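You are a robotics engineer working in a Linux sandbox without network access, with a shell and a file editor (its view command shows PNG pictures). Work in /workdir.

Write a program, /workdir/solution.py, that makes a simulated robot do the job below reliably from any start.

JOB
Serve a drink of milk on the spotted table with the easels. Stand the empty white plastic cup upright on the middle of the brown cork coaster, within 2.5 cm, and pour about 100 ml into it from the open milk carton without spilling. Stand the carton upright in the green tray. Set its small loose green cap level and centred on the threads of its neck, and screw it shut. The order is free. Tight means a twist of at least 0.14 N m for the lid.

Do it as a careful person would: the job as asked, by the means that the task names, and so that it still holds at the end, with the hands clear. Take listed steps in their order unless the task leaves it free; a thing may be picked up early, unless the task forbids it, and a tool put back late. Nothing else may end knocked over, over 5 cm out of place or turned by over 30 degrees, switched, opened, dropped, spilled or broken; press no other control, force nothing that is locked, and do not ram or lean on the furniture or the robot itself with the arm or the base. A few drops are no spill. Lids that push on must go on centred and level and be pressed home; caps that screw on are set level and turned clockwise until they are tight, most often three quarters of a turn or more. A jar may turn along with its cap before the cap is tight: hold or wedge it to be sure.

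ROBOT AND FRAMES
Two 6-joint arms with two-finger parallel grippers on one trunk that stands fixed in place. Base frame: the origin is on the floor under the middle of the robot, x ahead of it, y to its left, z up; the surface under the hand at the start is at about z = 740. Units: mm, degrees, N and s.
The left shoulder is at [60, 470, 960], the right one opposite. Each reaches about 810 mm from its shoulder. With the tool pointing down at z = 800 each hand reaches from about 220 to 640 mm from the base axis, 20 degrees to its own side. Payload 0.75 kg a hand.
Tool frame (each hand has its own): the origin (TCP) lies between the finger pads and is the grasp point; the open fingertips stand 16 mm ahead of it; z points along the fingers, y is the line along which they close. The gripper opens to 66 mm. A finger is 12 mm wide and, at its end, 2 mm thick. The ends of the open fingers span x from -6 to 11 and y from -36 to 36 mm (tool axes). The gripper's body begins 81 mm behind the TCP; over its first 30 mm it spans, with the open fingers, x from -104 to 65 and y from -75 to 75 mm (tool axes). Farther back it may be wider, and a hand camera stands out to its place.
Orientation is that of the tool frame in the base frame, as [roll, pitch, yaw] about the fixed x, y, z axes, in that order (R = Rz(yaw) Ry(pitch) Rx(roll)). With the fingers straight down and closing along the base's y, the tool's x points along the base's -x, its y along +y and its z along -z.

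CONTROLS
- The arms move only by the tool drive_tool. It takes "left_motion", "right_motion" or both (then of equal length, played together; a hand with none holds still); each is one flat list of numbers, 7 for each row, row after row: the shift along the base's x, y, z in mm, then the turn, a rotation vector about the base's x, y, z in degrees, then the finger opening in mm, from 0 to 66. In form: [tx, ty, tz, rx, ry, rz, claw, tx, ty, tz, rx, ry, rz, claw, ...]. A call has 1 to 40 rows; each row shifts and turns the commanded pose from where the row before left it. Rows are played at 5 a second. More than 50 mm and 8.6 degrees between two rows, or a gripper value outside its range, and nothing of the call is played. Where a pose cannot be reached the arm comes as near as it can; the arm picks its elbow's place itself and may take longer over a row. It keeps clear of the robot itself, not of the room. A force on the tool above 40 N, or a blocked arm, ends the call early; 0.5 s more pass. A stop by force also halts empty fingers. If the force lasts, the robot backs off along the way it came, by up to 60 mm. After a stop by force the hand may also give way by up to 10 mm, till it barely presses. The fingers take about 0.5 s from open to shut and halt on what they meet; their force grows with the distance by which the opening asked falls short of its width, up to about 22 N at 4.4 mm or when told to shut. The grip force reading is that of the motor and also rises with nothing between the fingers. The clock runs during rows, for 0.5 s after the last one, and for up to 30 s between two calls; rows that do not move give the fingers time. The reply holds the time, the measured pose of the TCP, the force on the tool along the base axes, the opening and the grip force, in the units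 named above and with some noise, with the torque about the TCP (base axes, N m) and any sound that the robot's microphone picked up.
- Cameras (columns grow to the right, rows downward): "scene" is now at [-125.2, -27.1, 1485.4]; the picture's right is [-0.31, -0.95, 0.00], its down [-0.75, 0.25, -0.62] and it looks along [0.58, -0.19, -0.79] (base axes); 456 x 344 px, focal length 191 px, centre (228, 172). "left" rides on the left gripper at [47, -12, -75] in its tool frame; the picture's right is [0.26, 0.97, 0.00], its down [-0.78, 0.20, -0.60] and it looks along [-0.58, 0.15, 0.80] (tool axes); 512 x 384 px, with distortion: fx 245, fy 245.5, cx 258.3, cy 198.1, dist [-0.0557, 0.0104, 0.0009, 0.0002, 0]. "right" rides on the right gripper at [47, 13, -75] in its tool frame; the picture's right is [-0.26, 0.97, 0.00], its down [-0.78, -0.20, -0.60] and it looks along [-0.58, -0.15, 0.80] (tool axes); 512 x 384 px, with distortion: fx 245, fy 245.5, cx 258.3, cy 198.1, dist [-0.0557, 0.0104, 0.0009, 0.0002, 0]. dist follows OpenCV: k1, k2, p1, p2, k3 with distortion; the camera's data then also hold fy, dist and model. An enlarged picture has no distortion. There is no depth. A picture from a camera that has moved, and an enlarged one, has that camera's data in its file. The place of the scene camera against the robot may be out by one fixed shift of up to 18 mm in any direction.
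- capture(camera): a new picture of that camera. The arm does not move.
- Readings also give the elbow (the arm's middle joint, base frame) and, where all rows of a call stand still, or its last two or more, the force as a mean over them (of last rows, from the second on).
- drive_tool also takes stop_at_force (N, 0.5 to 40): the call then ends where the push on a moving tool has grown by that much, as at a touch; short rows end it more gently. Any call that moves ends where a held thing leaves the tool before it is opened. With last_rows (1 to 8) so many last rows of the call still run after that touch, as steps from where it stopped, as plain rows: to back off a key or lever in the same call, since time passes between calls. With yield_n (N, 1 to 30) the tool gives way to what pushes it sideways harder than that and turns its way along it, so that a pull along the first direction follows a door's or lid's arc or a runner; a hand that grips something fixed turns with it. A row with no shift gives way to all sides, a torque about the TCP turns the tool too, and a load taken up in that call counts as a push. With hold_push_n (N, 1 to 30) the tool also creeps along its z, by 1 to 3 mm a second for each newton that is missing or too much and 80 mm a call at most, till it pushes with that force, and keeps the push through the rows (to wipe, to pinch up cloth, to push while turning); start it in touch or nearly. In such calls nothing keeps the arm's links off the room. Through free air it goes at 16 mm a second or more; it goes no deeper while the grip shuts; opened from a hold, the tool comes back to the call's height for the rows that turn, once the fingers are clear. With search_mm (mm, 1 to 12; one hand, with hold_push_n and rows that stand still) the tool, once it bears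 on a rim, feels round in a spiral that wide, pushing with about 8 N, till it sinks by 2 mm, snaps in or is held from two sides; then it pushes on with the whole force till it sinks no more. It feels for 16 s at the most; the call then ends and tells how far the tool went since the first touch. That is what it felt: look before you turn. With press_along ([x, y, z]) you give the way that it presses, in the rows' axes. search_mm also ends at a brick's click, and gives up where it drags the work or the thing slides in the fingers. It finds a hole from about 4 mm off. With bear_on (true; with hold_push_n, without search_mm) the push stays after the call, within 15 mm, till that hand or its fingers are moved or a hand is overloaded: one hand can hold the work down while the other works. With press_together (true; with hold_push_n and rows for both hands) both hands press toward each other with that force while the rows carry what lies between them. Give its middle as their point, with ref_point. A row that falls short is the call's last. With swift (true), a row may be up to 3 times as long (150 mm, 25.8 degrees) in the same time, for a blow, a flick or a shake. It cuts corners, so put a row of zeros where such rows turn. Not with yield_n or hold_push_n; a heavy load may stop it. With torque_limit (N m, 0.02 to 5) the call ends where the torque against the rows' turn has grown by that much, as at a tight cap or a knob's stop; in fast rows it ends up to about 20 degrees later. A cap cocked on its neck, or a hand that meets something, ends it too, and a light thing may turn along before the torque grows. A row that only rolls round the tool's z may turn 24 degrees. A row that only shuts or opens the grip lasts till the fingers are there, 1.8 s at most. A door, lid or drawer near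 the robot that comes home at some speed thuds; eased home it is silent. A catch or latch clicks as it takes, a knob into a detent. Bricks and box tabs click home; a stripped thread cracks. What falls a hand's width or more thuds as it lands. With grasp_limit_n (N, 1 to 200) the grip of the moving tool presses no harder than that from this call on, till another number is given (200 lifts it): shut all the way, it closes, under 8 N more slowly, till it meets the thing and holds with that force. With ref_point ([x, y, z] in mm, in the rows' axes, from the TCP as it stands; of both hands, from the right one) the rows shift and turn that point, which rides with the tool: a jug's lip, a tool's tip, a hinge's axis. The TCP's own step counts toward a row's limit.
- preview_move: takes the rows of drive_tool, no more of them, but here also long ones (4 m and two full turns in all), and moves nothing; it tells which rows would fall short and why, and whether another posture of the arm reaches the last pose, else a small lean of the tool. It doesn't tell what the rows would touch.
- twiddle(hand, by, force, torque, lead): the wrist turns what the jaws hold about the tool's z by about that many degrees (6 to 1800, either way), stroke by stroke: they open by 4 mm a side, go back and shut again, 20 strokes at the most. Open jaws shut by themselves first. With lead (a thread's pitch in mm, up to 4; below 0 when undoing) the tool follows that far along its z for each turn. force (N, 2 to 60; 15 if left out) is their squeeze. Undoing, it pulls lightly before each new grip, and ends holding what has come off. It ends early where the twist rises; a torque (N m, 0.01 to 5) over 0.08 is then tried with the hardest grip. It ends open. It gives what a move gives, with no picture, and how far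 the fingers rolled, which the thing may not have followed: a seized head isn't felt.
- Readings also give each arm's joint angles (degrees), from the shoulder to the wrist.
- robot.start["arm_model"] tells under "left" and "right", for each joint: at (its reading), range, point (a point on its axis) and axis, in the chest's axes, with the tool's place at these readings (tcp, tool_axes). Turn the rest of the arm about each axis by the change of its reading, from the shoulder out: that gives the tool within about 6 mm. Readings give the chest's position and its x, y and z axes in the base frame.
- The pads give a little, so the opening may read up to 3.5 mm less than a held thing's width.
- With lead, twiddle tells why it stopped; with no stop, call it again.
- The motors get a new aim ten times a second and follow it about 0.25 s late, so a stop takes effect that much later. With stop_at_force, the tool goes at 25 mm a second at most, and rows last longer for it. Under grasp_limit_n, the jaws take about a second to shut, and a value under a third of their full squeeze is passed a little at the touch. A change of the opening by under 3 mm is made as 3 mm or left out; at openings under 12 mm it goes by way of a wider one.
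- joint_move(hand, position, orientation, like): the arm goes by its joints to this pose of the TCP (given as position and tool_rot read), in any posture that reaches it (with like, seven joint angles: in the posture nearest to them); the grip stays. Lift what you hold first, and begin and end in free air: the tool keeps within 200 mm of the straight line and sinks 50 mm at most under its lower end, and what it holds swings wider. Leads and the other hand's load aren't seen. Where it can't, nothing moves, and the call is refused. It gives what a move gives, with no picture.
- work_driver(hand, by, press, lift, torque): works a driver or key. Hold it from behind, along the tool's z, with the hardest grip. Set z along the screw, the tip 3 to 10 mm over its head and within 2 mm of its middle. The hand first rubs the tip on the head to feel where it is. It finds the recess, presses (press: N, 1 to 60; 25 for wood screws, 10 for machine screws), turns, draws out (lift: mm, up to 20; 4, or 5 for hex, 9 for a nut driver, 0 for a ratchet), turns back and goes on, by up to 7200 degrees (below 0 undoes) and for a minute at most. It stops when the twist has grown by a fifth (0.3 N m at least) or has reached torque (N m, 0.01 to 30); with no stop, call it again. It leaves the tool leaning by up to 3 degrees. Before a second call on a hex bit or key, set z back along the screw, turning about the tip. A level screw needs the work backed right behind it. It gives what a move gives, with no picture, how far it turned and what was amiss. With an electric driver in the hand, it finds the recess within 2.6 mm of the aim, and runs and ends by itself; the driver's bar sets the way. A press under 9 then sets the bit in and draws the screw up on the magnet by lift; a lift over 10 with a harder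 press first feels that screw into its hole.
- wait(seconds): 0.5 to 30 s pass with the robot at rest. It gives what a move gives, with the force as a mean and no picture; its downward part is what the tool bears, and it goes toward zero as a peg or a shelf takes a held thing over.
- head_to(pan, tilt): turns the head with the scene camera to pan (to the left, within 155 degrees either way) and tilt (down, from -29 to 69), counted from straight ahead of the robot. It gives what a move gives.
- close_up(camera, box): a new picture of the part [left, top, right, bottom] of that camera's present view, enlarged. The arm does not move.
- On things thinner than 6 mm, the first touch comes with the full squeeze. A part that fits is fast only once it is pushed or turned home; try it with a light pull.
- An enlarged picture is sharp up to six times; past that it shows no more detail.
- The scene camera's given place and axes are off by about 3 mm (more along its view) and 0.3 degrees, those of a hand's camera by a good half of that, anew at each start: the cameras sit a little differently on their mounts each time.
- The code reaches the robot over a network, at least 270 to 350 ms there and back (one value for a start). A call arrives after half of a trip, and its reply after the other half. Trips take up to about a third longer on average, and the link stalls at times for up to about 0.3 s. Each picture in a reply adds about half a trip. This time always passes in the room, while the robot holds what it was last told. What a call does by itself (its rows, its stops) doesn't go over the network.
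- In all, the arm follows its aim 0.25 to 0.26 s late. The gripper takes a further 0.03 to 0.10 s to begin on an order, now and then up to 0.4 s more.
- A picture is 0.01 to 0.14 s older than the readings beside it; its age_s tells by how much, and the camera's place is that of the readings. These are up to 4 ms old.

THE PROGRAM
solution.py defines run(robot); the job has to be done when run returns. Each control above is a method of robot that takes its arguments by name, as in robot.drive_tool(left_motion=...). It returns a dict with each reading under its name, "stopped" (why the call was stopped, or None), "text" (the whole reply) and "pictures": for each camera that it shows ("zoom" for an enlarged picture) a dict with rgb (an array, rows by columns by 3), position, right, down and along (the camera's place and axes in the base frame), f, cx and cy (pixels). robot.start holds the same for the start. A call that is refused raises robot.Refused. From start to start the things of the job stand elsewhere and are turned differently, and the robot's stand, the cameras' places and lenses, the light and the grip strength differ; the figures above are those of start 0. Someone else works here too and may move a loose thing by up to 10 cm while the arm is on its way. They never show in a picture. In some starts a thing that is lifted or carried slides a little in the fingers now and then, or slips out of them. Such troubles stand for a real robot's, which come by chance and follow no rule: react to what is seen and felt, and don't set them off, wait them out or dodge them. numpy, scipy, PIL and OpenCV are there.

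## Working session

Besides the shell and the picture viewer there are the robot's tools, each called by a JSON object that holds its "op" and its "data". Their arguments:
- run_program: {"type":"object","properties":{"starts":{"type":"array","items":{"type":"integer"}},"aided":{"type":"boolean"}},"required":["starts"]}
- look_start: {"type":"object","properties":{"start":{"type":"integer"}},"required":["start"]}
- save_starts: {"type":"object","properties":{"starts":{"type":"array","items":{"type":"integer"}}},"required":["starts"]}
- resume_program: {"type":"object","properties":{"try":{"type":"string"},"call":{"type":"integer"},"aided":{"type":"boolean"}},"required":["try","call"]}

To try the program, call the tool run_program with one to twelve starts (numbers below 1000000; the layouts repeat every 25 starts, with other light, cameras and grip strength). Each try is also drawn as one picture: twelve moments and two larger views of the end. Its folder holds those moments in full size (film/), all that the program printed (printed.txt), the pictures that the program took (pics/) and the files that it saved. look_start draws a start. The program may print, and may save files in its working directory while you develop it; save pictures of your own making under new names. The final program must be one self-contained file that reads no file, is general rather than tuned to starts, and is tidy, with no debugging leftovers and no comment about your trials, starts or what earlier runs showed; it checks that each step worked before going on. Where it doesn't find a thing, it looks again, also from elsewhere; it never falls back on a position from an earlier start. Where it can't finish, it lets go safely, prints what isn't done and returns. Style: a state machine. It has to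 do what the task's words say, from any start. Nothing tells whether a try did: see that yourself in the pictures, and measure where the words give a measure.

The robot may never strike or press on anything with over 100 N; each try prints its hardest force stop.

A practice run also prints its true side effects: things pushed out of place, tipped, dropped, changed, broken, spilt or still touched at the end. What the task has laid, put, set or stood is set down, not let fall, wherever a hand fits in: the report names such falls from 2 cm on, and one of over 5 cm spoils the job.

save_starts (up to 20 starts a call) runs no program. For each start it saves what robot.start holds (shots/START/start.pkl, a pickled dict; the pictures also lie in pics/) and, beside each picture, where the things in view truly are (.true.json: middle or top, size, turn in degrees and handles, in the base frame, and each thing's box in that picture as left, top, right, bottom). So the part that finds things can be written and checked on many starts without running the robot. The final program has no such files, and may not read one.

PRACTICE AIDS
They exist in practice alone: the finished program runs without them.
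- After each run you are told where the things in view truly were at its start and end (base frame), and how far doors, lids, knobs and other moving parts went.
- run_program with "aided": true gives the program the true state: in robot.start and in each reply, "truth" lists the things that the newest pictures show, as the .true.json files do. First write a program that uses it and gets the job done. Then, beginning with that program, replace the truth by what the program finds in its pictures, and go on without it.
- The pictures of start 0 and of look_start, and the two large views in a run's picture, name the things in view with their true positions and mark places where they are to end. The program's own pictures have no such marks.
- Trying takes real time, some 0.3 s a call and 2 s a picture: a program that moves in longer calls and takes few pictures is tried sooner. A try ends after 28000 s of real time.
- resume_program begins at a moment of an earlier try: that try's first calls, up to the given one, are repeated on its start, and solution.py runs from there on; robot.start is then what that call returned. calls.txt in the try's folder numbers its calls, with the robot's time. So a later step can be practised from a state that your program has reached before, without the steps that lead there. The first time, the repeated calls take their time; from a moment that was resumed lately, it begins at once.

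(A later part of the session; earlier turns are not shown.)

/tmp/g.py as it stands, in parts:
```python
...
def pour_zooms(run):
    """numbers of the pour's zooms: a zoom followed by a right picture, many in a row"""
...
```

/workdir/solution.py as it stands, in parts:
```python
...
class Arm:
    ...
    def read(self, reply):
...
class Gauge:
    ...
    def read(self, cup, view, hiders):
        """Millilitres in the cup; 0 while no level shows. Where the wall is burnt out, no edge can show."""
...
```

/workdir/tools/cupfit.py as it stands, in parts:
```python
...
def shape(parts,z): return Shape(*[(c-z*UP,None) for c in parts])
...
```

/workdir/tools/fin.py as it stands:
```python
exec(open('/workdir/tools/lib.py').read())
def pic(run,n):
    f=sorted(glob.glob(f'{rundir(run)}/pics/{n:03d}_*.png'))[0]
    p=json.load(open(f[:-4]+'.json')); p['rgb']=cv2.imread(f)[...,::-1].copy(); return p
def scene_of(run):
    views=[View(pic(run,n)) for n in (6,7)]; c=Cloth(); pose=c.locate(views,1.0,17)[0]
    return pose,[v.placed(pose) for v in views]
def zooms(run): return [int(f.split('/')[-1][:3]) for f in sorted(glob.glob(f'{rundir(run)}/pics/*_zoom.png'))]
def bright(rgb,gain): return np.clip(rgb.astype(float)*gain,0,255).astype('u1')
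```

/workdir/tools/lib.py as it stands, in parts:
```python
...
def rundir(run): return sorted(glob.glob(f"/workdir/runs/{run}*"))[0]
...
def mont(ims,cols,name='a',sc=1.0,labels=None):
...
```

{"op": "run_program", "data": {"starts": [3018,6001,6004,6006,6012,6016,6018,6019,6020,6022,6023]}}

```text
start 3018: the program ran to its end; ended at 611 s after 391 calls; force stops 0; side effects: none; picture: runs/060_start3018/film.png
truly, at the start (base frame, mm): plastic cup middle [518.0, -189.0, 782.0], turned -75.0 degrees; cork coaster back middle [297.0, -186.0, 742.0], turned -34.0 degrees; long life milk carton middle [435.0, -70.0, 842.0], turned 18.0 degrees; finished tray top [340.0, 90.0, 744.0], turned -90.0 degrees; finished work tray middle [340.0, 90.0, 752.0], turned -90.0 degrees; pencil sketch middle [405.0, -175.0, 740.0], its own corners [[396.0, 7.0, 740.0], [231.0, -123.0, 740.0], [414.0, -357.0, 741.0], [579.0, -227.0, 740.0]], 100% lying open; coloured pencil middle [278.0, -299.0, 744.0], turned -160.0 degrees; lid middle [300.0, 220.0, 745.0], turned -180.0 degrees; near table easel board middle [573.0, 228.0, 909.0], turned to 56.2 degrees (shut 20.0, open 80.0); flower painting middle [539.0, 278.0, 885.0], turned -90.0 degrees; blank canvas middle [554.0, -532.0, 952.0], turned -90.0 degrees; far table easel board middle [543.0, -522.0, 909.0], turned to 56.2 degrees (shut 20.0, open 80.0)
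truly, at the end (base frame, mm): plastic cup middle [301.0, -182.0, 786.0], turned -65.0 degrees; cork coaster back middle [295.0, -185.0, 742.0], turned -31.0 degrees; long life milk carton middle [322.0, 88.0, 845.0], turned 47.0 degrees; blank canvas middle [553.0, -532.0, 952.0], turned -90.0 degrees; far table easel board middle [543.0, -522.0, 909.0], turned to 56.2 degrees (shut 20.0, open 80.0); lid middle [322.0, 88.0, 945.0], turned -149.0 degrees; pencil sketch middle [365.0, -635.0, 740.0], its own corners [[465.0, -535.0, 740.0], [255.0, -546.0, 740.0], [265.0, -735.0, 740.0], [475.0, -724.0, 740.0]], 100% lying open; flower painting middle [539.0, 278.0, 885.0], turned -90.0 degrees; near table easel board middle [573.0, 228.0, 909.0], turned to 56.2 degrees (shut 20.0, open 80.0); coloured pencil middle [278.0, -299.0, 744.0], turned -160.0 degrees
truly, parts that move: near table easel board turns from 20 (shut) to 80 (open) degrees: 56.2 at the start, 56.2 to 56.2 on the way, 56.2 at the end; far table easel board turns from 20 (shut) to 80 (open) degrees: 56.2 at the start, 56.2 to 56.2 on the way, 56.2 at the end; far table easel stay turns from -45 (shut) to 60 (open) degrees: 0.2 at the start, 0.2 to 0.2 on the way, 0.2 at the end; near table easel stay turns from -45 (shut) to 60 (open) degrees: 0.2 at the start, 0.2 to 0.2 on the way, 0.2 at the end
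Done: 103 ml served, carton shut and in the tray.

start 6001: the program ran to its end; ended at 556 s after 353 calls; force stops 0; side effects: none; picture: runs/060_start6001/film.png
truly, at the start (base frame, mm): plastic cup middle [508.0, -62.0, 782.0], turned -14.0 degrees; cork coaster back middle [399.0, -140.0, 742.0], turned -123.0 degrees; long life milk carton middle [326.0, -18.0, 842.0], turned -125.0 degrees; finished tray top [390.0, 140.0, 744.0], turned -90.0 degrees; finished work tray middle [390.0, 140.0, 752.0], turned -90.0 degrees; coloured pencil middle [328.0, -249.0, 744.0], turned -160.0 degrees; lid middle [350.0, 270.0, 745.0], turned -180.0 degrees; pencil sketch middle [455.0, -125.0, 740.0], its own corners [[446.0, 57.0, 740.0], [281.0, -73.0, 740.0], [464.0, -307.0, 741.0], [629.0, -177.0, 740.0]], 100% lying open; near table easel board middle [623.0, 278.0, 909.0], turned to 56.2 degrees (shut 20.0, open 80.0); flower painting middle [589.0, 328.0, 885.0], turned -90.0 degrees; far table easel board middle [593.0, -472.0, 909.0], turned to 56.2 degrees (shut 20.0, open 80.0); blank canvas middle [604.0, -482.0, 952.0], turned -90.0 degrees
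truly, at the end (base frame, mm): plastic cup middle [401.0, -140.0, 786.0], turned -12.0 degrees; cork coaster back middle [397.0, -139.0, 742.0], turned -121.0 degrees; long life milk carton middle [359.0, 163.0, 845.0], turned -109.0 degrees; lid middle [359.0, 163.0, 945.0], turned -26.0 degrees; pencil sketch middle [415.0, -585.0, 740.0], its own corners [[515.0, -485.0, 740.0], [305.0, -496.0, 740.0], [315.0, -685.0, 740.0], [525.0, -674.0, 740.0]], 100% lying open; blank canvas middle [603.0, -482.0, 952.0], turned -90.0 degrees; far table easel board middle [593.0, -472.0, 909.0], turned to 56.2 degrees (shut 20.0, open 80.0); flower painting middle [589.0, 328.0, 885.0], turned -90.0 degrees; near table easel board middle [623.0, 278.0, 909.0], turned to 56.2 degrees (shut 20.0, open 80.0); finished work tray middle [390.0, 140.0, 752.0], turned -90.0 degrees
truly, parts that move: near table easel board turns from 20 (shut) to 80 (open) degrees: 56.2 at the start, 56.2 to 56.2 on the way, 56.2 at the end; far table easel board turns from 20 (shut) to 80 (open) degrees: 56.2 at the start, 56.2 to 56.2 on the way, 56.2 at the end
Done: 103 ml served, carton shut and in the tray.

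start 6004: the program ran to its end; ended at 685 s after 462 calls; force stops 0; side effects: none; picture: runs/060_start6004/film.png
truly, at the start (base frame, mm): plastic cup middle [526.0, -126.0, 782.0], turned -43.0 degrees; cork coaster back middle [415.0, -107.0, 742.0], turned -88.0 degrees; long life milk carton middle [384.0, 17.0, 842.0], turned 65.0 degrees; finished tray top [390.0, 190.0, 744.0], turned -90.0 degrees; coloured pencil middle [328.0, -199.0, 744.0], turned -160.0 degrees; finished work tray middle [390.0, 190.0, 752.0], turned -90.0 degrees; pencil sketch middle [455.0, -75.0, 740.0], its own corners [[446.0, 107.0, 740.0], [281.0, -23.0, 740.0], [464.0, -257.0, 741.0], [629.0, -127.0, 740.0]], 100% lying open; lid middle [350.0, 320.0, 745.0], turned -180.0 degrees; near table easel board middle [623.0, 328.0, 909.0], turned to 56.2 degrees (shut 20.0, open 80.0); flower painting middle [589.0, 378.0, 885.0], turned -90.0 degrees; far table easel board middle [593.0, -422.0, 909.0], turned to 56.2 degrees (shut 20.0, open 80.0); blank canvas middle [604.0, -432.0, 952.0], turned -90.0 degrees
truly, at the end (base frame, mm): plastic cup middle [414.0, -108.0, 786.0], turned -49.0 degrees; cork coaster back middle [414.0, -108.0, 742.0], turned -88.0 degrees; long life milk carton middle [356.0, 177.0, 845.0], turned 74.0 degrees; lid middle [356.0, 177.0, 945.0], turned -154.0 degrees; pencil sketch middle [415.0, -535.0, 740.0], its own corners [[515.0, -435.0, 740.0], [305.0, -446.0, 740.0], [315.0, -635.0, 740.0], [525.0, -624.0, 740.0]], 100% lying open; blank canvas middle [603.0, -432.0, 952.0], turned -90.0 degrees; far table easel board middle [593.0, -422.0, 909.0], turned to 56.2 degrees (shut 20.0, open 80.0);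 flower painting middle [589.0, 378.0, 885.0], turned -90.0 degrees; finished work tray middle [390.0, 189.0, 752.0], turned -90.0 degrees; paint palette middle [400.0, -800.0, 745.0], turned -168.0 degrees; near table easel board middle [623.0, 328.0, 909.0], turned to 56.2 degrees (shut 20.0, open 80.0)
truly, parts that move: near table easel board turns from 20 (shut) to 80 (open) degrees: 56.2 at the start, 56.2 to 56.2 on the way, 56.2 at the end; far table easel board turns from 20 (shut) to 80 (open) degrees: 56.2 at the start, 56.2 to 56.2 on the way, 56.2 at the end; near table easel stay turns from -45 (shut) to 60 (open) degrees: 0.2 at the start, 0.2 to 0.2 on the way, 0.2 at the end
Done: 97 ml served, carton shut and in the tray.

start 6006: the program ran to its end; ended at 581 s after 355 calls; force stops 0; side effects: none; picture: runs/060_start6006/film.png
truly, at the start (base frame, mm): plastic cup middle [469.0, -230.0, 782.0], turned -109.0 degrees; cork coaster back middle [360.0, -270.0, 742.0], turned 180.0 degrees; long life milk carton middle [272.0, -140.0, 842.0], turned 117.0 degrees; finished tray top [340.0, 40.0, 744.0], turned -90.0 degrees; blank canvas middle [553.0, -582.0, 952.0], turned -90.0 degrees; far table easel board middle [543.0, -572.0, 909.0], turned to 56.2 degrees (shut 20.0, open 80.0); finished work tray middle [340.0, 40.0, 752.0], turned -90.0 degrees; lid middle [300.0, 170.0, 745.0], turned 180.0 degrees; near table easel board middle [573.0, 178.0, 909.0], turned to 56.2 degrees (shut 20.0, open 80.0); coloured pencil middle [278.0, -349.0, 744.0], turned -160.0 degrees; flower painting middle [540.0, 228.0, 885.0], turned -90.0 degrees; pencil sketch middle [405.0, -225.0, 740.0], its own corners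 [[396.0, -44.0, 740.0], [231.0, -173.0, 740.0], [414.0, -407.0, 741.0], [579.0, -278.0, 740.0]], 100% lying open; far table easel middle [622.0, -572.0, 760.0], turned 180.0 degrees
truly, at the end (base frame, mm): plastic cup middle [359.0, -266.0, 786.0], turned -113.0 degrees; cork coaster back middle [359.0, -267.0, 742.0], turned 179.0 degrees; long life milk carton middle [313.0, 30.0, 845.0], turned 75.0 degrees; blank canvas middle [553.0, -582.0, 952.0], turned -90.0 degrees; far table easel board middle [543.0, -572.0, 909.0], turned to 56.2 degrees (shut 20.0, open 80.0); pencil sketch middle [365.0, -685.0, 740.0], its own corners [[465.0, -585.0, 740.0], [255.0, -596.0, 740.0], [265.0, -785.0, 740.0], [474.0, -775.0, 740.0]], 100% lying open; coloured pencil middle [278.0, -349.0, 744.0], turned -160.0 degrees; flower painting middle [540.0, 228.0, 885.0], turned -90.0 degrees; lid middle [313.0, 30.0, 945.0], turned -155.0 degrees; near table easel board middle [573.0, 178.0, 909.0], turned to 56.2 degrees (shut 20.0, open 80.0)
truly, parts that move: far table easel board turns from 20 (shut) to 80 (open) degrees: 56.2 at the start, 56.2 to 56.2 on the way, 56.2 at the end; near table easel board turns from 20 (shut) to 80 (open) degrees: 56.2 at the start, 56.2 to 56.2 on the way, 56.2 at the end; far table easel stay turns from -45 (shut) to 60 (open) degrees: 0.2 at the start, 0.2 to 0.2 on the way, 0.2 at the end; near table easel stay turns from -45 (shut) to 60 (open) degrees: 0.2 at the start, 0.2 to 0.2 on the way, 0.2 at the end
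Done: 99 ml served, carton shut and in the tray.

start 6012: the program ran to its end; ended at 586 s after 382 calls; force stops 0; side effects: none; picture: runs/060_start6012/film.png
truly, at the start (base frame, mm): plastic cup middle [596.0, -101.0, 782.0], turned -69.0 degrees; cork coaster back middle [428.0, -88.0, 742.0], turned -8.0 degrees; long life milk carton middle [508.0, 23.0, 842.0], turned -98.0 degrees; finished tray top [440.0, 190.0, 744.0], turned -90.0 degrees; finished work tray middle [440.0, 190.0, 752.0], turned -90.0 degrees; lid middle [400.0, 320.0, 745.0], turned -180.0 degrees; paint palette middle [450.0, -800.0, 745.0], turned -168.0 degrees; near table easel board middle [673.0, 328.0, 909.0], turned to 56.2 degrees (shut 20.0, open 80.0); flower painting middle [639.0, 378.0, 885.0], turned -90.0 degrees; pencil sketch middle [465.0, -535.0, 740.0], its own corners [[565.0, -435.0, 740.0], [355.0, -446.0, 740.0], [365.0, -635.0, 740.0], [575.0, -624.0, 740.0]], 100% lying open; blank canvas middle [654.0, -432.0, 952.0], turned -90.0 degrees; far table easel board middle [643.0, -422.0, 909.0], turned to 56.2 degrees (shut 20.0, open 80.0); pencil sketch middle [505.0, -75.0, 740.0], its own corners [[496.0, 107.0, 740.0], [331.0, -23.0, 740.0], [514.0, -257.0, 741.0], [679.0, -127.0, 740.0]], 100% lying open
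truly, at the end (base frame, mm): plastic cup middle [425.0, -102.0, 786.0], turned -66.0 degrees; cork coaster back middle [424.0, -94.0, 742.0], turned -10.0 degrees; long life milk carton middle [414.0, 174.0, 845.0], turned -109.0 degrees; lid middle [414.0, 174.0, 945.0], turned -153.0 degrees; pencil sketch middle [465.0, -535.0, 740.0], its own corners [[565.0, -435.0, 740.0], [355.0, -446.0, 740.0], [365.0, -635.0, 740.0], [575.0, -624.0, 740.0]], 100% lying open; blank canvas middle [653.0, -432.0, 952.0], turned -90.0 degrees; finished work tray middle [440.0, 190.0, 752.0], turned -90.0 degrees; flower painting middle [639.0, 378.0, 885.0], turned -90.0 degrees; far table easel board middle [643.0, -422.0, 909.0], turned to 56.2 degrees (shut 20.0, open 80.0); paint palette middle [450.0, -800.0, 745.0], turned -168.0 degrees
truly, parts that move: near table easel board turns from 20 (shut) to 80 (open) degrees: 56.2 at the start, 56.2 to 56.2 on the way, 56.2 at the end; far table easel board turns from 20 (shut) to 80 (open) degrees: 56.2 at the start, 56.2 to 56.2 on the way, 56.2 at the end; far table easel stay turns from -45 (shut) to 60 (open) degrees: 0.2 at the start, 0.2 to 0.2 on the way, 0.2 at the end
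Done: 99 ml served, carton shut and in the tray.

start 6016: the program ran to its end; ended at 572 s after 356 calls; force stops 0; side effects: none; picture: runs/060_start6016/film.png
truly, at the start (base frame, mm): plastic cup middle [560.0, -124.0, 782.0], turned 96.0 degrees; cork coaster back middle [409.0, -72.0, 742.0], turned 67.0 degrees; long life milk carton middle [439.0, 49.0, 842.0], turned 23.0 degrees; finished tray top [440.0, 190.0, 744.0], turned -90.0 degrees; finished work tray middle [440.0, 190.0, 752.0], turned -90.0 degrees; coloured pencil middle [378.0, -199.0, 744.0], turned -160.0 degrees; lid middle [400.0, 320.0, 745.0], turned -180.0 degrees; pencil sketch middle [505.0, -75.0, 740.0], its own corners [[496.0, 107.0, 740.0], [331.0, -23.0, 740.0], [514.0, -257.0, 741.0], [679.0, -127.0, 740.0]], 100% lying open; near table easel board middle [673.0, 328.0, 909.0], turned to 56.2 degrees (shut 20.0, open 80.0); flower painting middle [639.0, 378.0, 885.0], turned -90.0 degrees
truly, at the end (base frame, mm): plastic cup middle [406.0, -73.0, 786.0], turned 104.0 degrees; cork coaster back middle [409.0, -74.0, 742.0], turned 67.0 degrees; long life milk carton middle [408.0, 176.0, 845.0], turned 75.0 degrees; lid middle [408.0, 176.0, 945.0], turned -153.0 degrees; pencil sketch middle [465.0, -535.0, 740.0], its own corners [[565.0, -435.0, 740.0], [355.0, -446.0, 740.0], [365.0, -635.0, 740.0], [575.0, -624.0, 740.0]], 100% lying open; blank canvas middle [653.0, -432.0, 952.0], turned -90.0 degrees
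truly, parts that move: near table easel board turns from 20 (shut) to 80 (open) degrees: 56.2 at the start, 56.2 to 56.2 on the way, 56.2 at the end; far table easel board turns from 20 (shut) to 80 (open) degrees: 56.2 at the start, 56.2 to 56.2 on the way, 56.2 at the end; far table easel stay turns from -45 (shut) to 60 (open) degrees: 0.2 at the start, 0.2 to 0.2 on the way, 0.2 at the end
Done: 101 ml served, carton shut and in the tray.

start 6018: the program ran to its end; ended at 586 s after 379 calls; force stops 0; side effects: none; picture: runs/060_start6018/film.png
truly, at the start (base frame, mm): plastic cup middle [518.0, -189.0, 782.0], turned -75.0 degrees; cork coaster back middle [297.0, -186.0, 742.0], turned -34.0 degrees; long life milk carton middle [435.0, -70.0, 842.0], turned 18.0 degrees; finished tray top [340.0, 90.0, 744.0], turned -90.0 degrees; near table easel board middle [573.0, 228.0, 909.0], turned to 56.2 degrees (shut 20.0, open 80.0); finished work tray middle [340.0, 90.0, 752.0], turned -90.0 degrees; flower painting middle [540.0, 278.0, 885.0], turned -90.0 degrees; coloured pencil middle [278.0, -299.0, 744.0], turned -160.0 degrees; lid middle [300.0, 220.0, 745.0], turned 180.0 degrees; pencil sketch middle [405.0, -175.0, 740.0], its own corners [[396.0, 6.0, 740.0], [231.0, -123.0, 740.0], [414.0, -357.0, 741.0], [579.0, -228.0, 740.0]], 100% lying open; blank canvas middle [553.0, -532.0, 952.0], turned -90.0 degrees; far table easel board middle [543.0, -522.0, 909.0], turned to 56.2 degrees (shut 20.0, open 80.0)
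truly, at the end (base frame, mm): plastic cup middle [301.0, -179.0, 786.0], turned -30.0 degrees; cork coaster back middle [299.0, -184.0, 742.0], turned -32.0 degrees; long life milk carton middle [341.0, 93.0, 845.0], turned 45.0 degrees; blank canvas middle [553.0, -532.0, 952.0], turned -90.0 degrees; far table easel board middle [543.0, -522.0, 909.0], turned to 56.2 degrees (shut 20.0, open 80.0); lid middle [341.0, 93.0, 945.0], turned -152.0 degrees; pencil sketch middle [365.0, -635.0, 740.0], its own corners [[465.0, -535.0, 740.0], [255.0, -546.0, 740.0], [265.0, -735.0, 740.0], [475.0, -725.0, 740.0]], 100% lying open; flower painting middle [540.0, 278.0, 885.0], turned -90.0 degrees; coloured pencil middle [278.0, -299.0, 744.0], turned -160.0 degrees; near table easel board middle [573.0, 228.0, 909.0], turned to 56.2 degrees (shut 20.0, open 80.0)
truly, parts that move: near table easel board turns from 20 (shut) to 80 (open) degrees: 56.2 at the start, 56.2 to 56.2 on the way, 56.2 at the end; far table easel board turns from 20 (shut) to 80 (open) degrees: 56.2 at the start, 56.2 to 56.2 on the way, 56.2 at the end; far table easel stay turns from -45 (shut) to 60 (open) degrees: 0.2 at the start, 0.2 to 0.2 on the way, 0.2 at the end; near table easel stay turns from -45 (shut) to 60 (open) degrees: 0.2 at the start, 0.2 to 0.2 on the way, 0.2 at the end
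Done: 102 ml served, carton shut and in the tray.

start 6019: the program ran to its end; ended at 561 s after 360 calls; force stops 0; side effects: none; picture: runs/060_start6019/film.png
truly, at the start (base frame, mm): plastic cup middle [569.0, -134.0, 782.0], turned -41.0 degrees; cork coaster back middle [395.0, -209.0, 742.0], turned 91.0 degrees; long life milk carton middle [342.0, -70.0, 842.0], turned 100.0 degrees; finished tray top [390.0, 90.0, 744.0], turned -90.0 degrees; finished work tray middle [390.0, 90.0, 752.0], turned -90.0 degrees; lid middle [350.0, 220.0, 745.0], turned -180.0 degrees; coloured pencil middle [328.0, -299.0, 744.0], turned -160.0 degrees; pencil sketch middle [455.0, -175.0, 740.0], its own corners [[446.0, 7.0, 740.0], [281.0, -123.0, 741.0], [464.0, -357.0, 741.0], [629.0, -227.0, 740.0]], 100% lying open; near table easel board middle [623.0, 228.0, 909.0], turned to 56.2 degrees (shut 20.0, open 80.0); flower painting middle [589.0, 278.0, 885.0], turned -90.0 degrees
truly, at the end (base frame, mm): plastic cup middle [392.0, -215.0, 786.0], turned -40.0 degrees; cork coaster back middle [393.0, -212.0, 742.0], turned 92.0 degrees; long life milk carton middle [392.0, 74.0, 845.0], turned 30.0 degrees; blank canvas middle [603.0, -532.0, 952.0], turned -90.0 degrees; pencil sketch middle [415.0, -635.0, 740.0], its own corners [[515.0, -535.0, 740.0], [305.0, -546.0, 740.0], [315.0, -735.0, 740.0], [525.0, -724.0, 740.0]], 100% lying open; far table easel board middle [593.0, -522.0, 909.0], turned to 56.2 degrees (shut 20.0, open 80.0); lid middle [392.0, 74.0, 945.0], turned 161.0 degrees; coloured pencil middle [328.0, -299.0, 744.0], turned -160.0 degrees; flower painting middle [589.0, 278.0, 885.0], turned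 -90.0 degrees
truly, parts that move: near table easel board turns from 20 (shut) to 80 (open) degrees: 56.2 at the start, 56.2 to 56.2 on the way, 56.2 at the end; far table easel board turns from 20 (shut) to 80 (open) degrees: 56.2 at the start, 56.2 to 56.2 on the way, 56.2 at the end; far table easel stay turns from -45 (shut) to 60 (open) degrees: 0.2 at the start, 0.2 to 0.2 on the way, 0.2 at the end; near table easel stay turns from -45 (shut) to 60 (open) degrees: 0.2 at the start, 0.2 to 0.2 on the way, 0.2 at the end
Done: 99 ml served, carton shut and in the tray.

start 6020: the program ran to its end; ended at 663 s after 384 calls; force stops 0; side effects: none; picture: runs/060_start6020/film.png
truly, at the start (base frame, mm): plastic cup middle [511.0, -161.0, 782.0], turned -5.0 degrees; cork coaster back middle [444.0, -270.0, 742.0], turned -177.0 degrees; long life milk carton middle [394.0, -112.0, 842.0], turned 140.0 degrees; finished tray top [340.0, 40.0, 744.0], turned -90.0 degrees; finished work tray middle [340.0, 40.0, 752.0], turned -90.0 degrees; lid middle [300.0, 170.0, 745.0], turned 180.0 degrees; near table easel board middle [573.0, 178.0, 909.0], turned to 56.2 degrees (shut 20.0, open 80.0); flower painting middle [540.0, 228.0, 885.0], turned -90.0 degrees; coloured pencil middle [278.0, -349.0, 744.0], turned -160.0 degrees; pencil sketch middle [405.0, -225.0, 740.0], its own corners [[396.0, -44.0, 740.0], [231.0, -173.0, 740.0], [414.0, -407.0, 741.0], [579.0, -278.0, 740.0]], 100% lying open; blank canvas middle [553.0, -582.0, 952.0], turned -90.0 degrees; far table easel board middle [543.0, -572.0, 909.0], turned to 56.2 degrees (shut 20.0, open 80.0)
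truly, at the end (base frame, mm): plastic cup middle [443.0, -276.0, 786.0], turned -47.0 degrees; cork coaster back middle [444.0, -271.0, 742.0], turned -176.0 degrees; long life milk carton middle [325.0, 30.0, 845.0], turned -105.0 degrees; blank canvas middle [553.0, -582.0, 952.0], turned -90.0 degrees; far table easel board middle [543.0, -572.0, 909.0], turned to 56.2 degrees (shut 20.0, open 80.0); pencil sketch middle [365.0, -685.0, 740.0], its own corners [[465.0, -585.0, 740.0], [255.0, -596.0, 740.0], [265.0, -785.0, 740.0], [474.0, -775.0, 740.0]], 100% lying open; lid middle [325.0, 30.0, 945.0], turned -153.0 degrees; coloured pencil middle [278.0, -349.0, 744.0], turned -160.0 degrees; flower painting middle [540.0, 228.0, 885.0], turned -90.0 degrees; near table easel board middle [573.0, 178.0, 909.0], turned to 56.2 degrees (shut 20.0, open 80.0)
truly, parts that move: near table easel board turns from 20 (shut) to 80 (open) degrees: 56.2 at the start, 56.2 to 56.2 on the way, 56.2 at the end; far table easel board turns from 20 (shut) to 80 (open) degrees: 56.2 at the start, 56.2 to 56.2 on the way, 56.2 at the end; far table easel stay turns from -45 (shut) to 60 (open) degrees: 0.2 at the start, 0.2 to 0.2 on the way, 0.2 at the end; near table easel stay turns from -45 (shut) to 60 (open) degrees: 0.2 at the start, 0.2 to 0.2 on the way, 0.2 at the end
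stage_carton: the fingers did not get round the carton
Done: 101 ml served, carton shut and in the tray.

start 6022: the program ran to its end; ended at 545 s after 377 calls; force stops 0; side effects: none; picture: runs/060_start6022/film.png
truly, at the start (base frame, mm): plastic cup middle [525.0, -258.0, 782.0], turned -86.0 degrees; cork coaster back middle [419.0, -217.0, 742.0], turned -13.0 degrees; long life milk carton middle [266.0, -157.0, 842.0], turned 117.0 degrees; finished tray top [340.0, 40.0, 744.0], turned -90.0 degrees; finished work tray middle [340.0, 40.0, 752.0], turned -90.0 degrees; coloured pencil middle [278.0, -349.0, 744.0], turned -160.0 degrees; lid middle [300.0, 170.0, 745.0], turned 180.0 degrees; pencil sketch middle [405.0, -225.0, 740.0], its own corners [[396.0, -44.0, 740.0], [231.0, -173.0, 740.0], [414.0, -407.0, 741.0], [579.0, -278.0, 740.0]], 100% lying open; blank canvas middle [553.0, -582.0, 952.0], turned -90.0 degrees; far table easel board middle [543.0, -572.0, 909.0], turned to 56.2 degrees (shut 20.0, open 80.0); near table easel board middle [573.0, 178.0, 909.0], turned to 56.2 degrees (shut 20.0, open 80.0); flower painting middle [540.0, 228.0, 885.0], turned -90.0 degrees
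truly, at the end (base frame, mm): plastic cup middle [418.0, -217.0, 786.0], turned -96.0 degrees; cork coaster back middle [418.0, -217.0, 742.0], turned -13.0 degrees; long life milk carton middle [306.0, 37.0, 845.0], turned 75.0 degrees; blank canvas middle [553.0, -582.0, 952.0], turned -90.0 degrees; far table easel board middle [543.0, -572.0, 909.0], turned to 56.2 degrees (shut 20.0, open 80.0); pencil sketch middle [365.0, -685.0, 740.0], its own corners [[465.0, -585.0, 740.0], [255.0, -596.0, 740.0], [265.0, -785.0, 740.0], [474.0, -775.0, 740.0]], 100% lying open; lid middle [306.0, 37.0, 945.0], turned -161.0 degrees; coloured pencil middle [278.0, -349.0, 744.0], turned -160.0 degrees; flower painting middle [540.0, 228.0, 885.0], turned -90.0 degrees; near table easel board middle [573.0, 178.0, 909.0], turned to 56.2 degrees (shut 20.0, open 80.0)
truly, parts that move: far table easel board turns from 20 (shut) to 80 (open) degrees: 56.2 at the start, 56.2 to 56.2 on the way, 56.2 at the end; near table easel board turns from 20 (shut) to 80 (open) degrees: 56.2 at the start, 56.2 to 56.2 on the way, 56.2 at the end; far table easel stay turns from -45 (shut) to 60 (open) degrees: 0.2 at the start, 0.2 to 0.2 on the way, 0.2 at the end; near table easel stay turns from -45 (shut) to 60 (open) degrees: 0.2 at the start, 0.2 to 0.2 on the way, 0.2 at the end
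Done: 99 ml served, carton shut and in the tray.

start 6023: the program ran to its end; ended at 505 s after 328 calls; force stops 0; side effects: none; picture: runs/060_start6023/film.png
truly, at the start (base frame, mm): plastic cup middle [548.0, -175.0, 782.0], turned 20.0 degrees; cork coaster back middle [354.0, -143.0, 742.0], turned 96.0 degrees; long life milk carton middle [515.0, -13.0, 842.0], turned 12.0 degrees; finished tray top [390.0, 140.0, 744.0], turned -90.0 degrees; finished work tray middle [390.0, 140.0, 752.0], turned -90.0 degrees; coloured pencil middle [328.0, -249.0, 744.0], turned -160.0 degrees; lid middle [350.0, 270.0, 745.0], turned -180.0 degrees; pencil sketch middle [455.0, -125.0, 740.0], its own corners [[446.0, 57.0, 740.0], [281.0, -73.0, 740.0], [464.0, -307.0, 741.0], [629.0, -177.0, 740.0]], 100% lying open; near table easel board middle [623.0, 278.0, 909.0], turned to 56.2 degrees (shut 20.0, open 80.0); flower painting middle [589.0, 328.0, 885.0], turned -90.0 degrees; far table easel board middle [593.0, -472.0, 909.0], turned to 56.2 degrees (shut 20.0, open 80.0); blank canvas middle [604.0, -482.0, 952.0], turned -90.0 degrees
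truly, at the end (base frame, mm): plastic cup middle [357.0, -140.0, 786.0], turned 29.0 degrees; cork coaster back middle [355.0, -142.0, 742.0], turned 97.0 degrees; long life milk carton middle [354.0, 127.0, 845.0], turned 90.0 degrees; lid middle [354.0, 127.0, 945.0], turned -149.0 degrees; pencil sketch middle [415.0, -585.0, 740.0], its own corners [[515.0, -485.0, 740.0], [305.0, -496.0, 740.0], [315.0, -685.0, 740.0], [525.0, -674.0, 740.0]], 100% lying open; blank canvas middle [603.0, -482.0, 952.0], turned -90.0 degrees; far table easel board middle [593.0, -472.0, 909.0], turned to 56.2 degrees (shut 20.0, open 80.0); flower painting middle [589.0, 328.0, 885.0], turned -90.0 degrees
truly, parts that move: near table easel board turns from 20 (shut) to 80 (open) degrees: 56.2 at the start, 56.2 to 56.2 on the way, 56.2 at the end; far table easel board turns from 20 (shut) to 80 (open) degrees: 56.2 at the start, 56.2 to 56.2 on the way, 56.2 at the end; far table easel stay turns from -45 (shut) to 60 (open) degrees: 0.2 at the start, 0.2 to 0.2 on the way, 0.2 at the end
Done: 93 ml served, carton shut and in the tray.
```

```bash
cd /workdir; cmp solution.py exp/final_060.py && echo same; grep -n "^import\|^from" solution.py; grep -n -i "open(\|pickle\|truth\|trial\|debug\|start [0-9]\|earlier run" solution.py; cat > /tmp/k.py <<'EOF'
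exec(open('/tmp/g.py').read().split("if __name__")[0])
S=(3018,6001,6004,6006,6012,6016,6018,6019,6020,6022,6023)
a=[];b=[]
for s in S:
    run=f'060_start{s}'; Z=pour_zooms(run); a.append(cv2.resize(pic(run,Z[-1])['rgb'][90:,80:380],(210,178)))
    im=cv2.imread(sorted(glob.glob(rundir(run)+'/film/*'))[-1])[...,::-1]; h,w=im.shape[:2]
    b.append(cv2.resize(im[int(.36*h):int(.72*h),int(.34*w):int(.68*w)],(210,178),interpolation=cv2.INTER_CUBIC))
z=[a[0]*0]
mont(a+z+b+z,6,name='b',labels=list(S)+['']+list(S)+[''])
EOF
python3 /tmp/k.py
```

```text
same
7:import copy
8:from collections import Counter, namedtuple
9:from contextlib import suppress
10:from itertools import islice, product
12:import cv2
13:import numpy as np
14:from scipy import ndimage
15:from scipy.optimize import least_squares
16:from scipy.spatial.transform import Rotation
```

View /workdir/view/b.png

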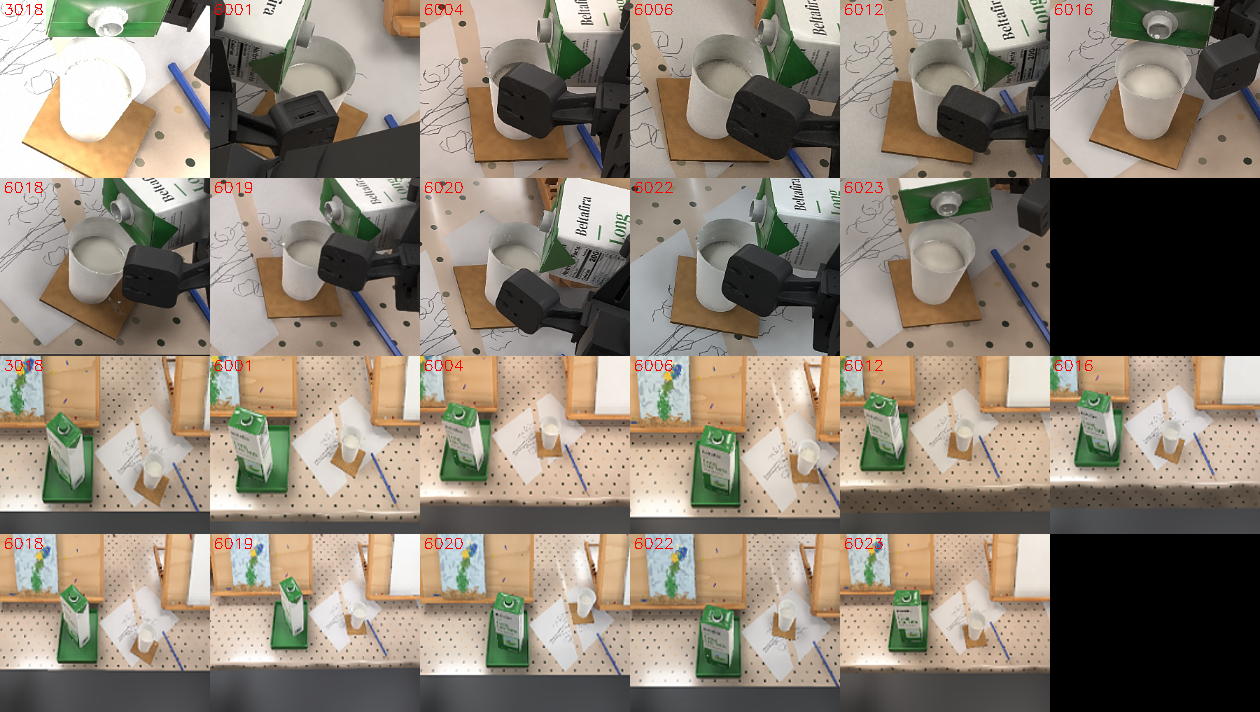

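```bash
cd /workdir; grep -n "did not get round" -B16 src/60_skills.py | head -40; cat > /tmp/k3.py <<'EOF'
exec(open('/tmp/g.py').read().split("if __name__")[0])
run='060_start6018'; Z=pour_zooms(run); ims=[];lab=[]
for n in (Z[2],Z[-12],Z[-1]): ims.append(cv2.resize(pic(run,n)['rgb'][170:344,130:330],(400,348),interpolation=cv2.INTER_CUBIC)); lab.append(f'6018 {n}')
run='060_start6020'; d=rundir(run)
fs=sorted(glob.glob(d+'/film/*'))[1:4]
for f in fs:
    im=cv2.imread(f)[...,::-1]; h,w=im.shape[:2]; ims.append(cv2.resize(im[int(.25*h):int(.72*h),int(.34*w):int(.76*w)],(400,348),interpolation=cv2.INTER_CUBIC)); lab.append('6020 '+f.split('_')[-1][:-4])
mont(ims,3,labels=lab)
EOF
python3 /tmp/k3.py
```

```text
219-        if share < 0.35:
220-            raise Trouble(f"the {kind.name} is not in front of the hand")
221-        return seen
222-
223-    def take(self, pick):
224-        """Grips a thing where it stands. A grasp that fails ranks lower from then on."""
225-        arm, grasp, pose = pick.arm, pick.grasp, pick.pose
226-        arm.claw = grasp.opening
227-        grasp.penalty += 5
228-        self.travel(arm, pick.before, grasp.kind)
229-        arm.exit = arm.pose, grasp.opening
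230-        for part, within in grasp.stops:
231-            pose = self.aim(arm, grasp, pose)
232-            stop = pose @ grasp.tool.shifted(part * grasp.way)
233-            arm.go(stop, speed=0.35, within=within)
234-            if length(arm.pose.p - stop.p) > 7.5:
235:                raise Trouble(f"the fingers did not get round the {grasp.kind.name}")
```

View /workdir/view/a.png

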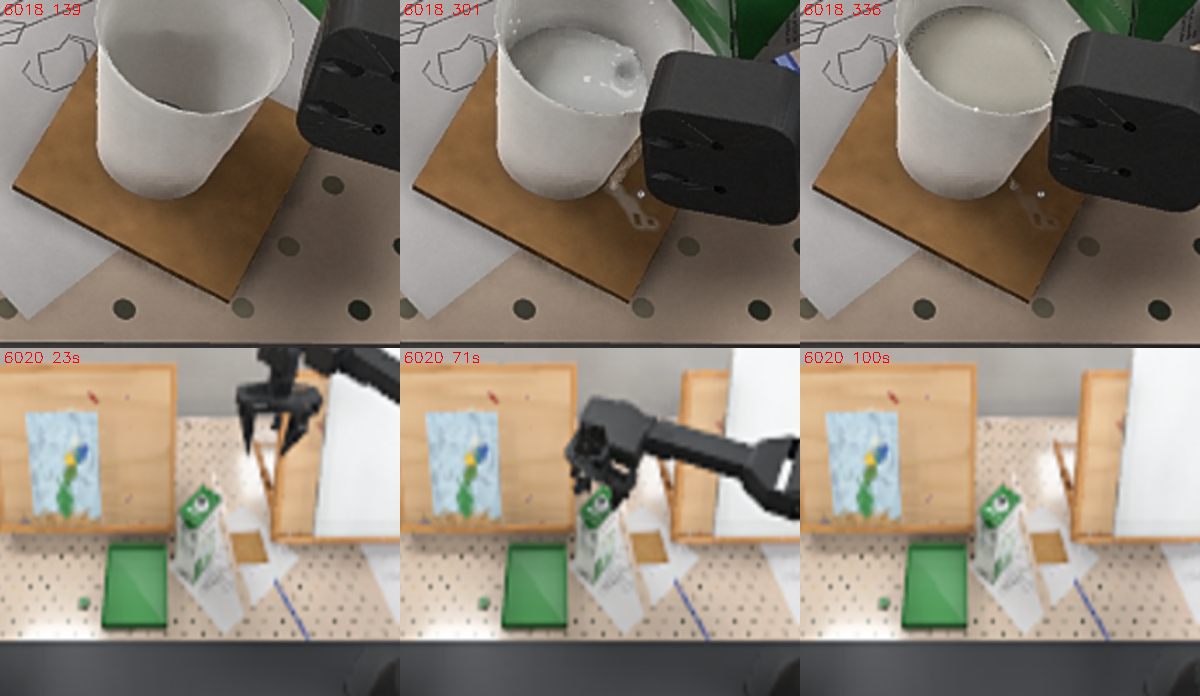

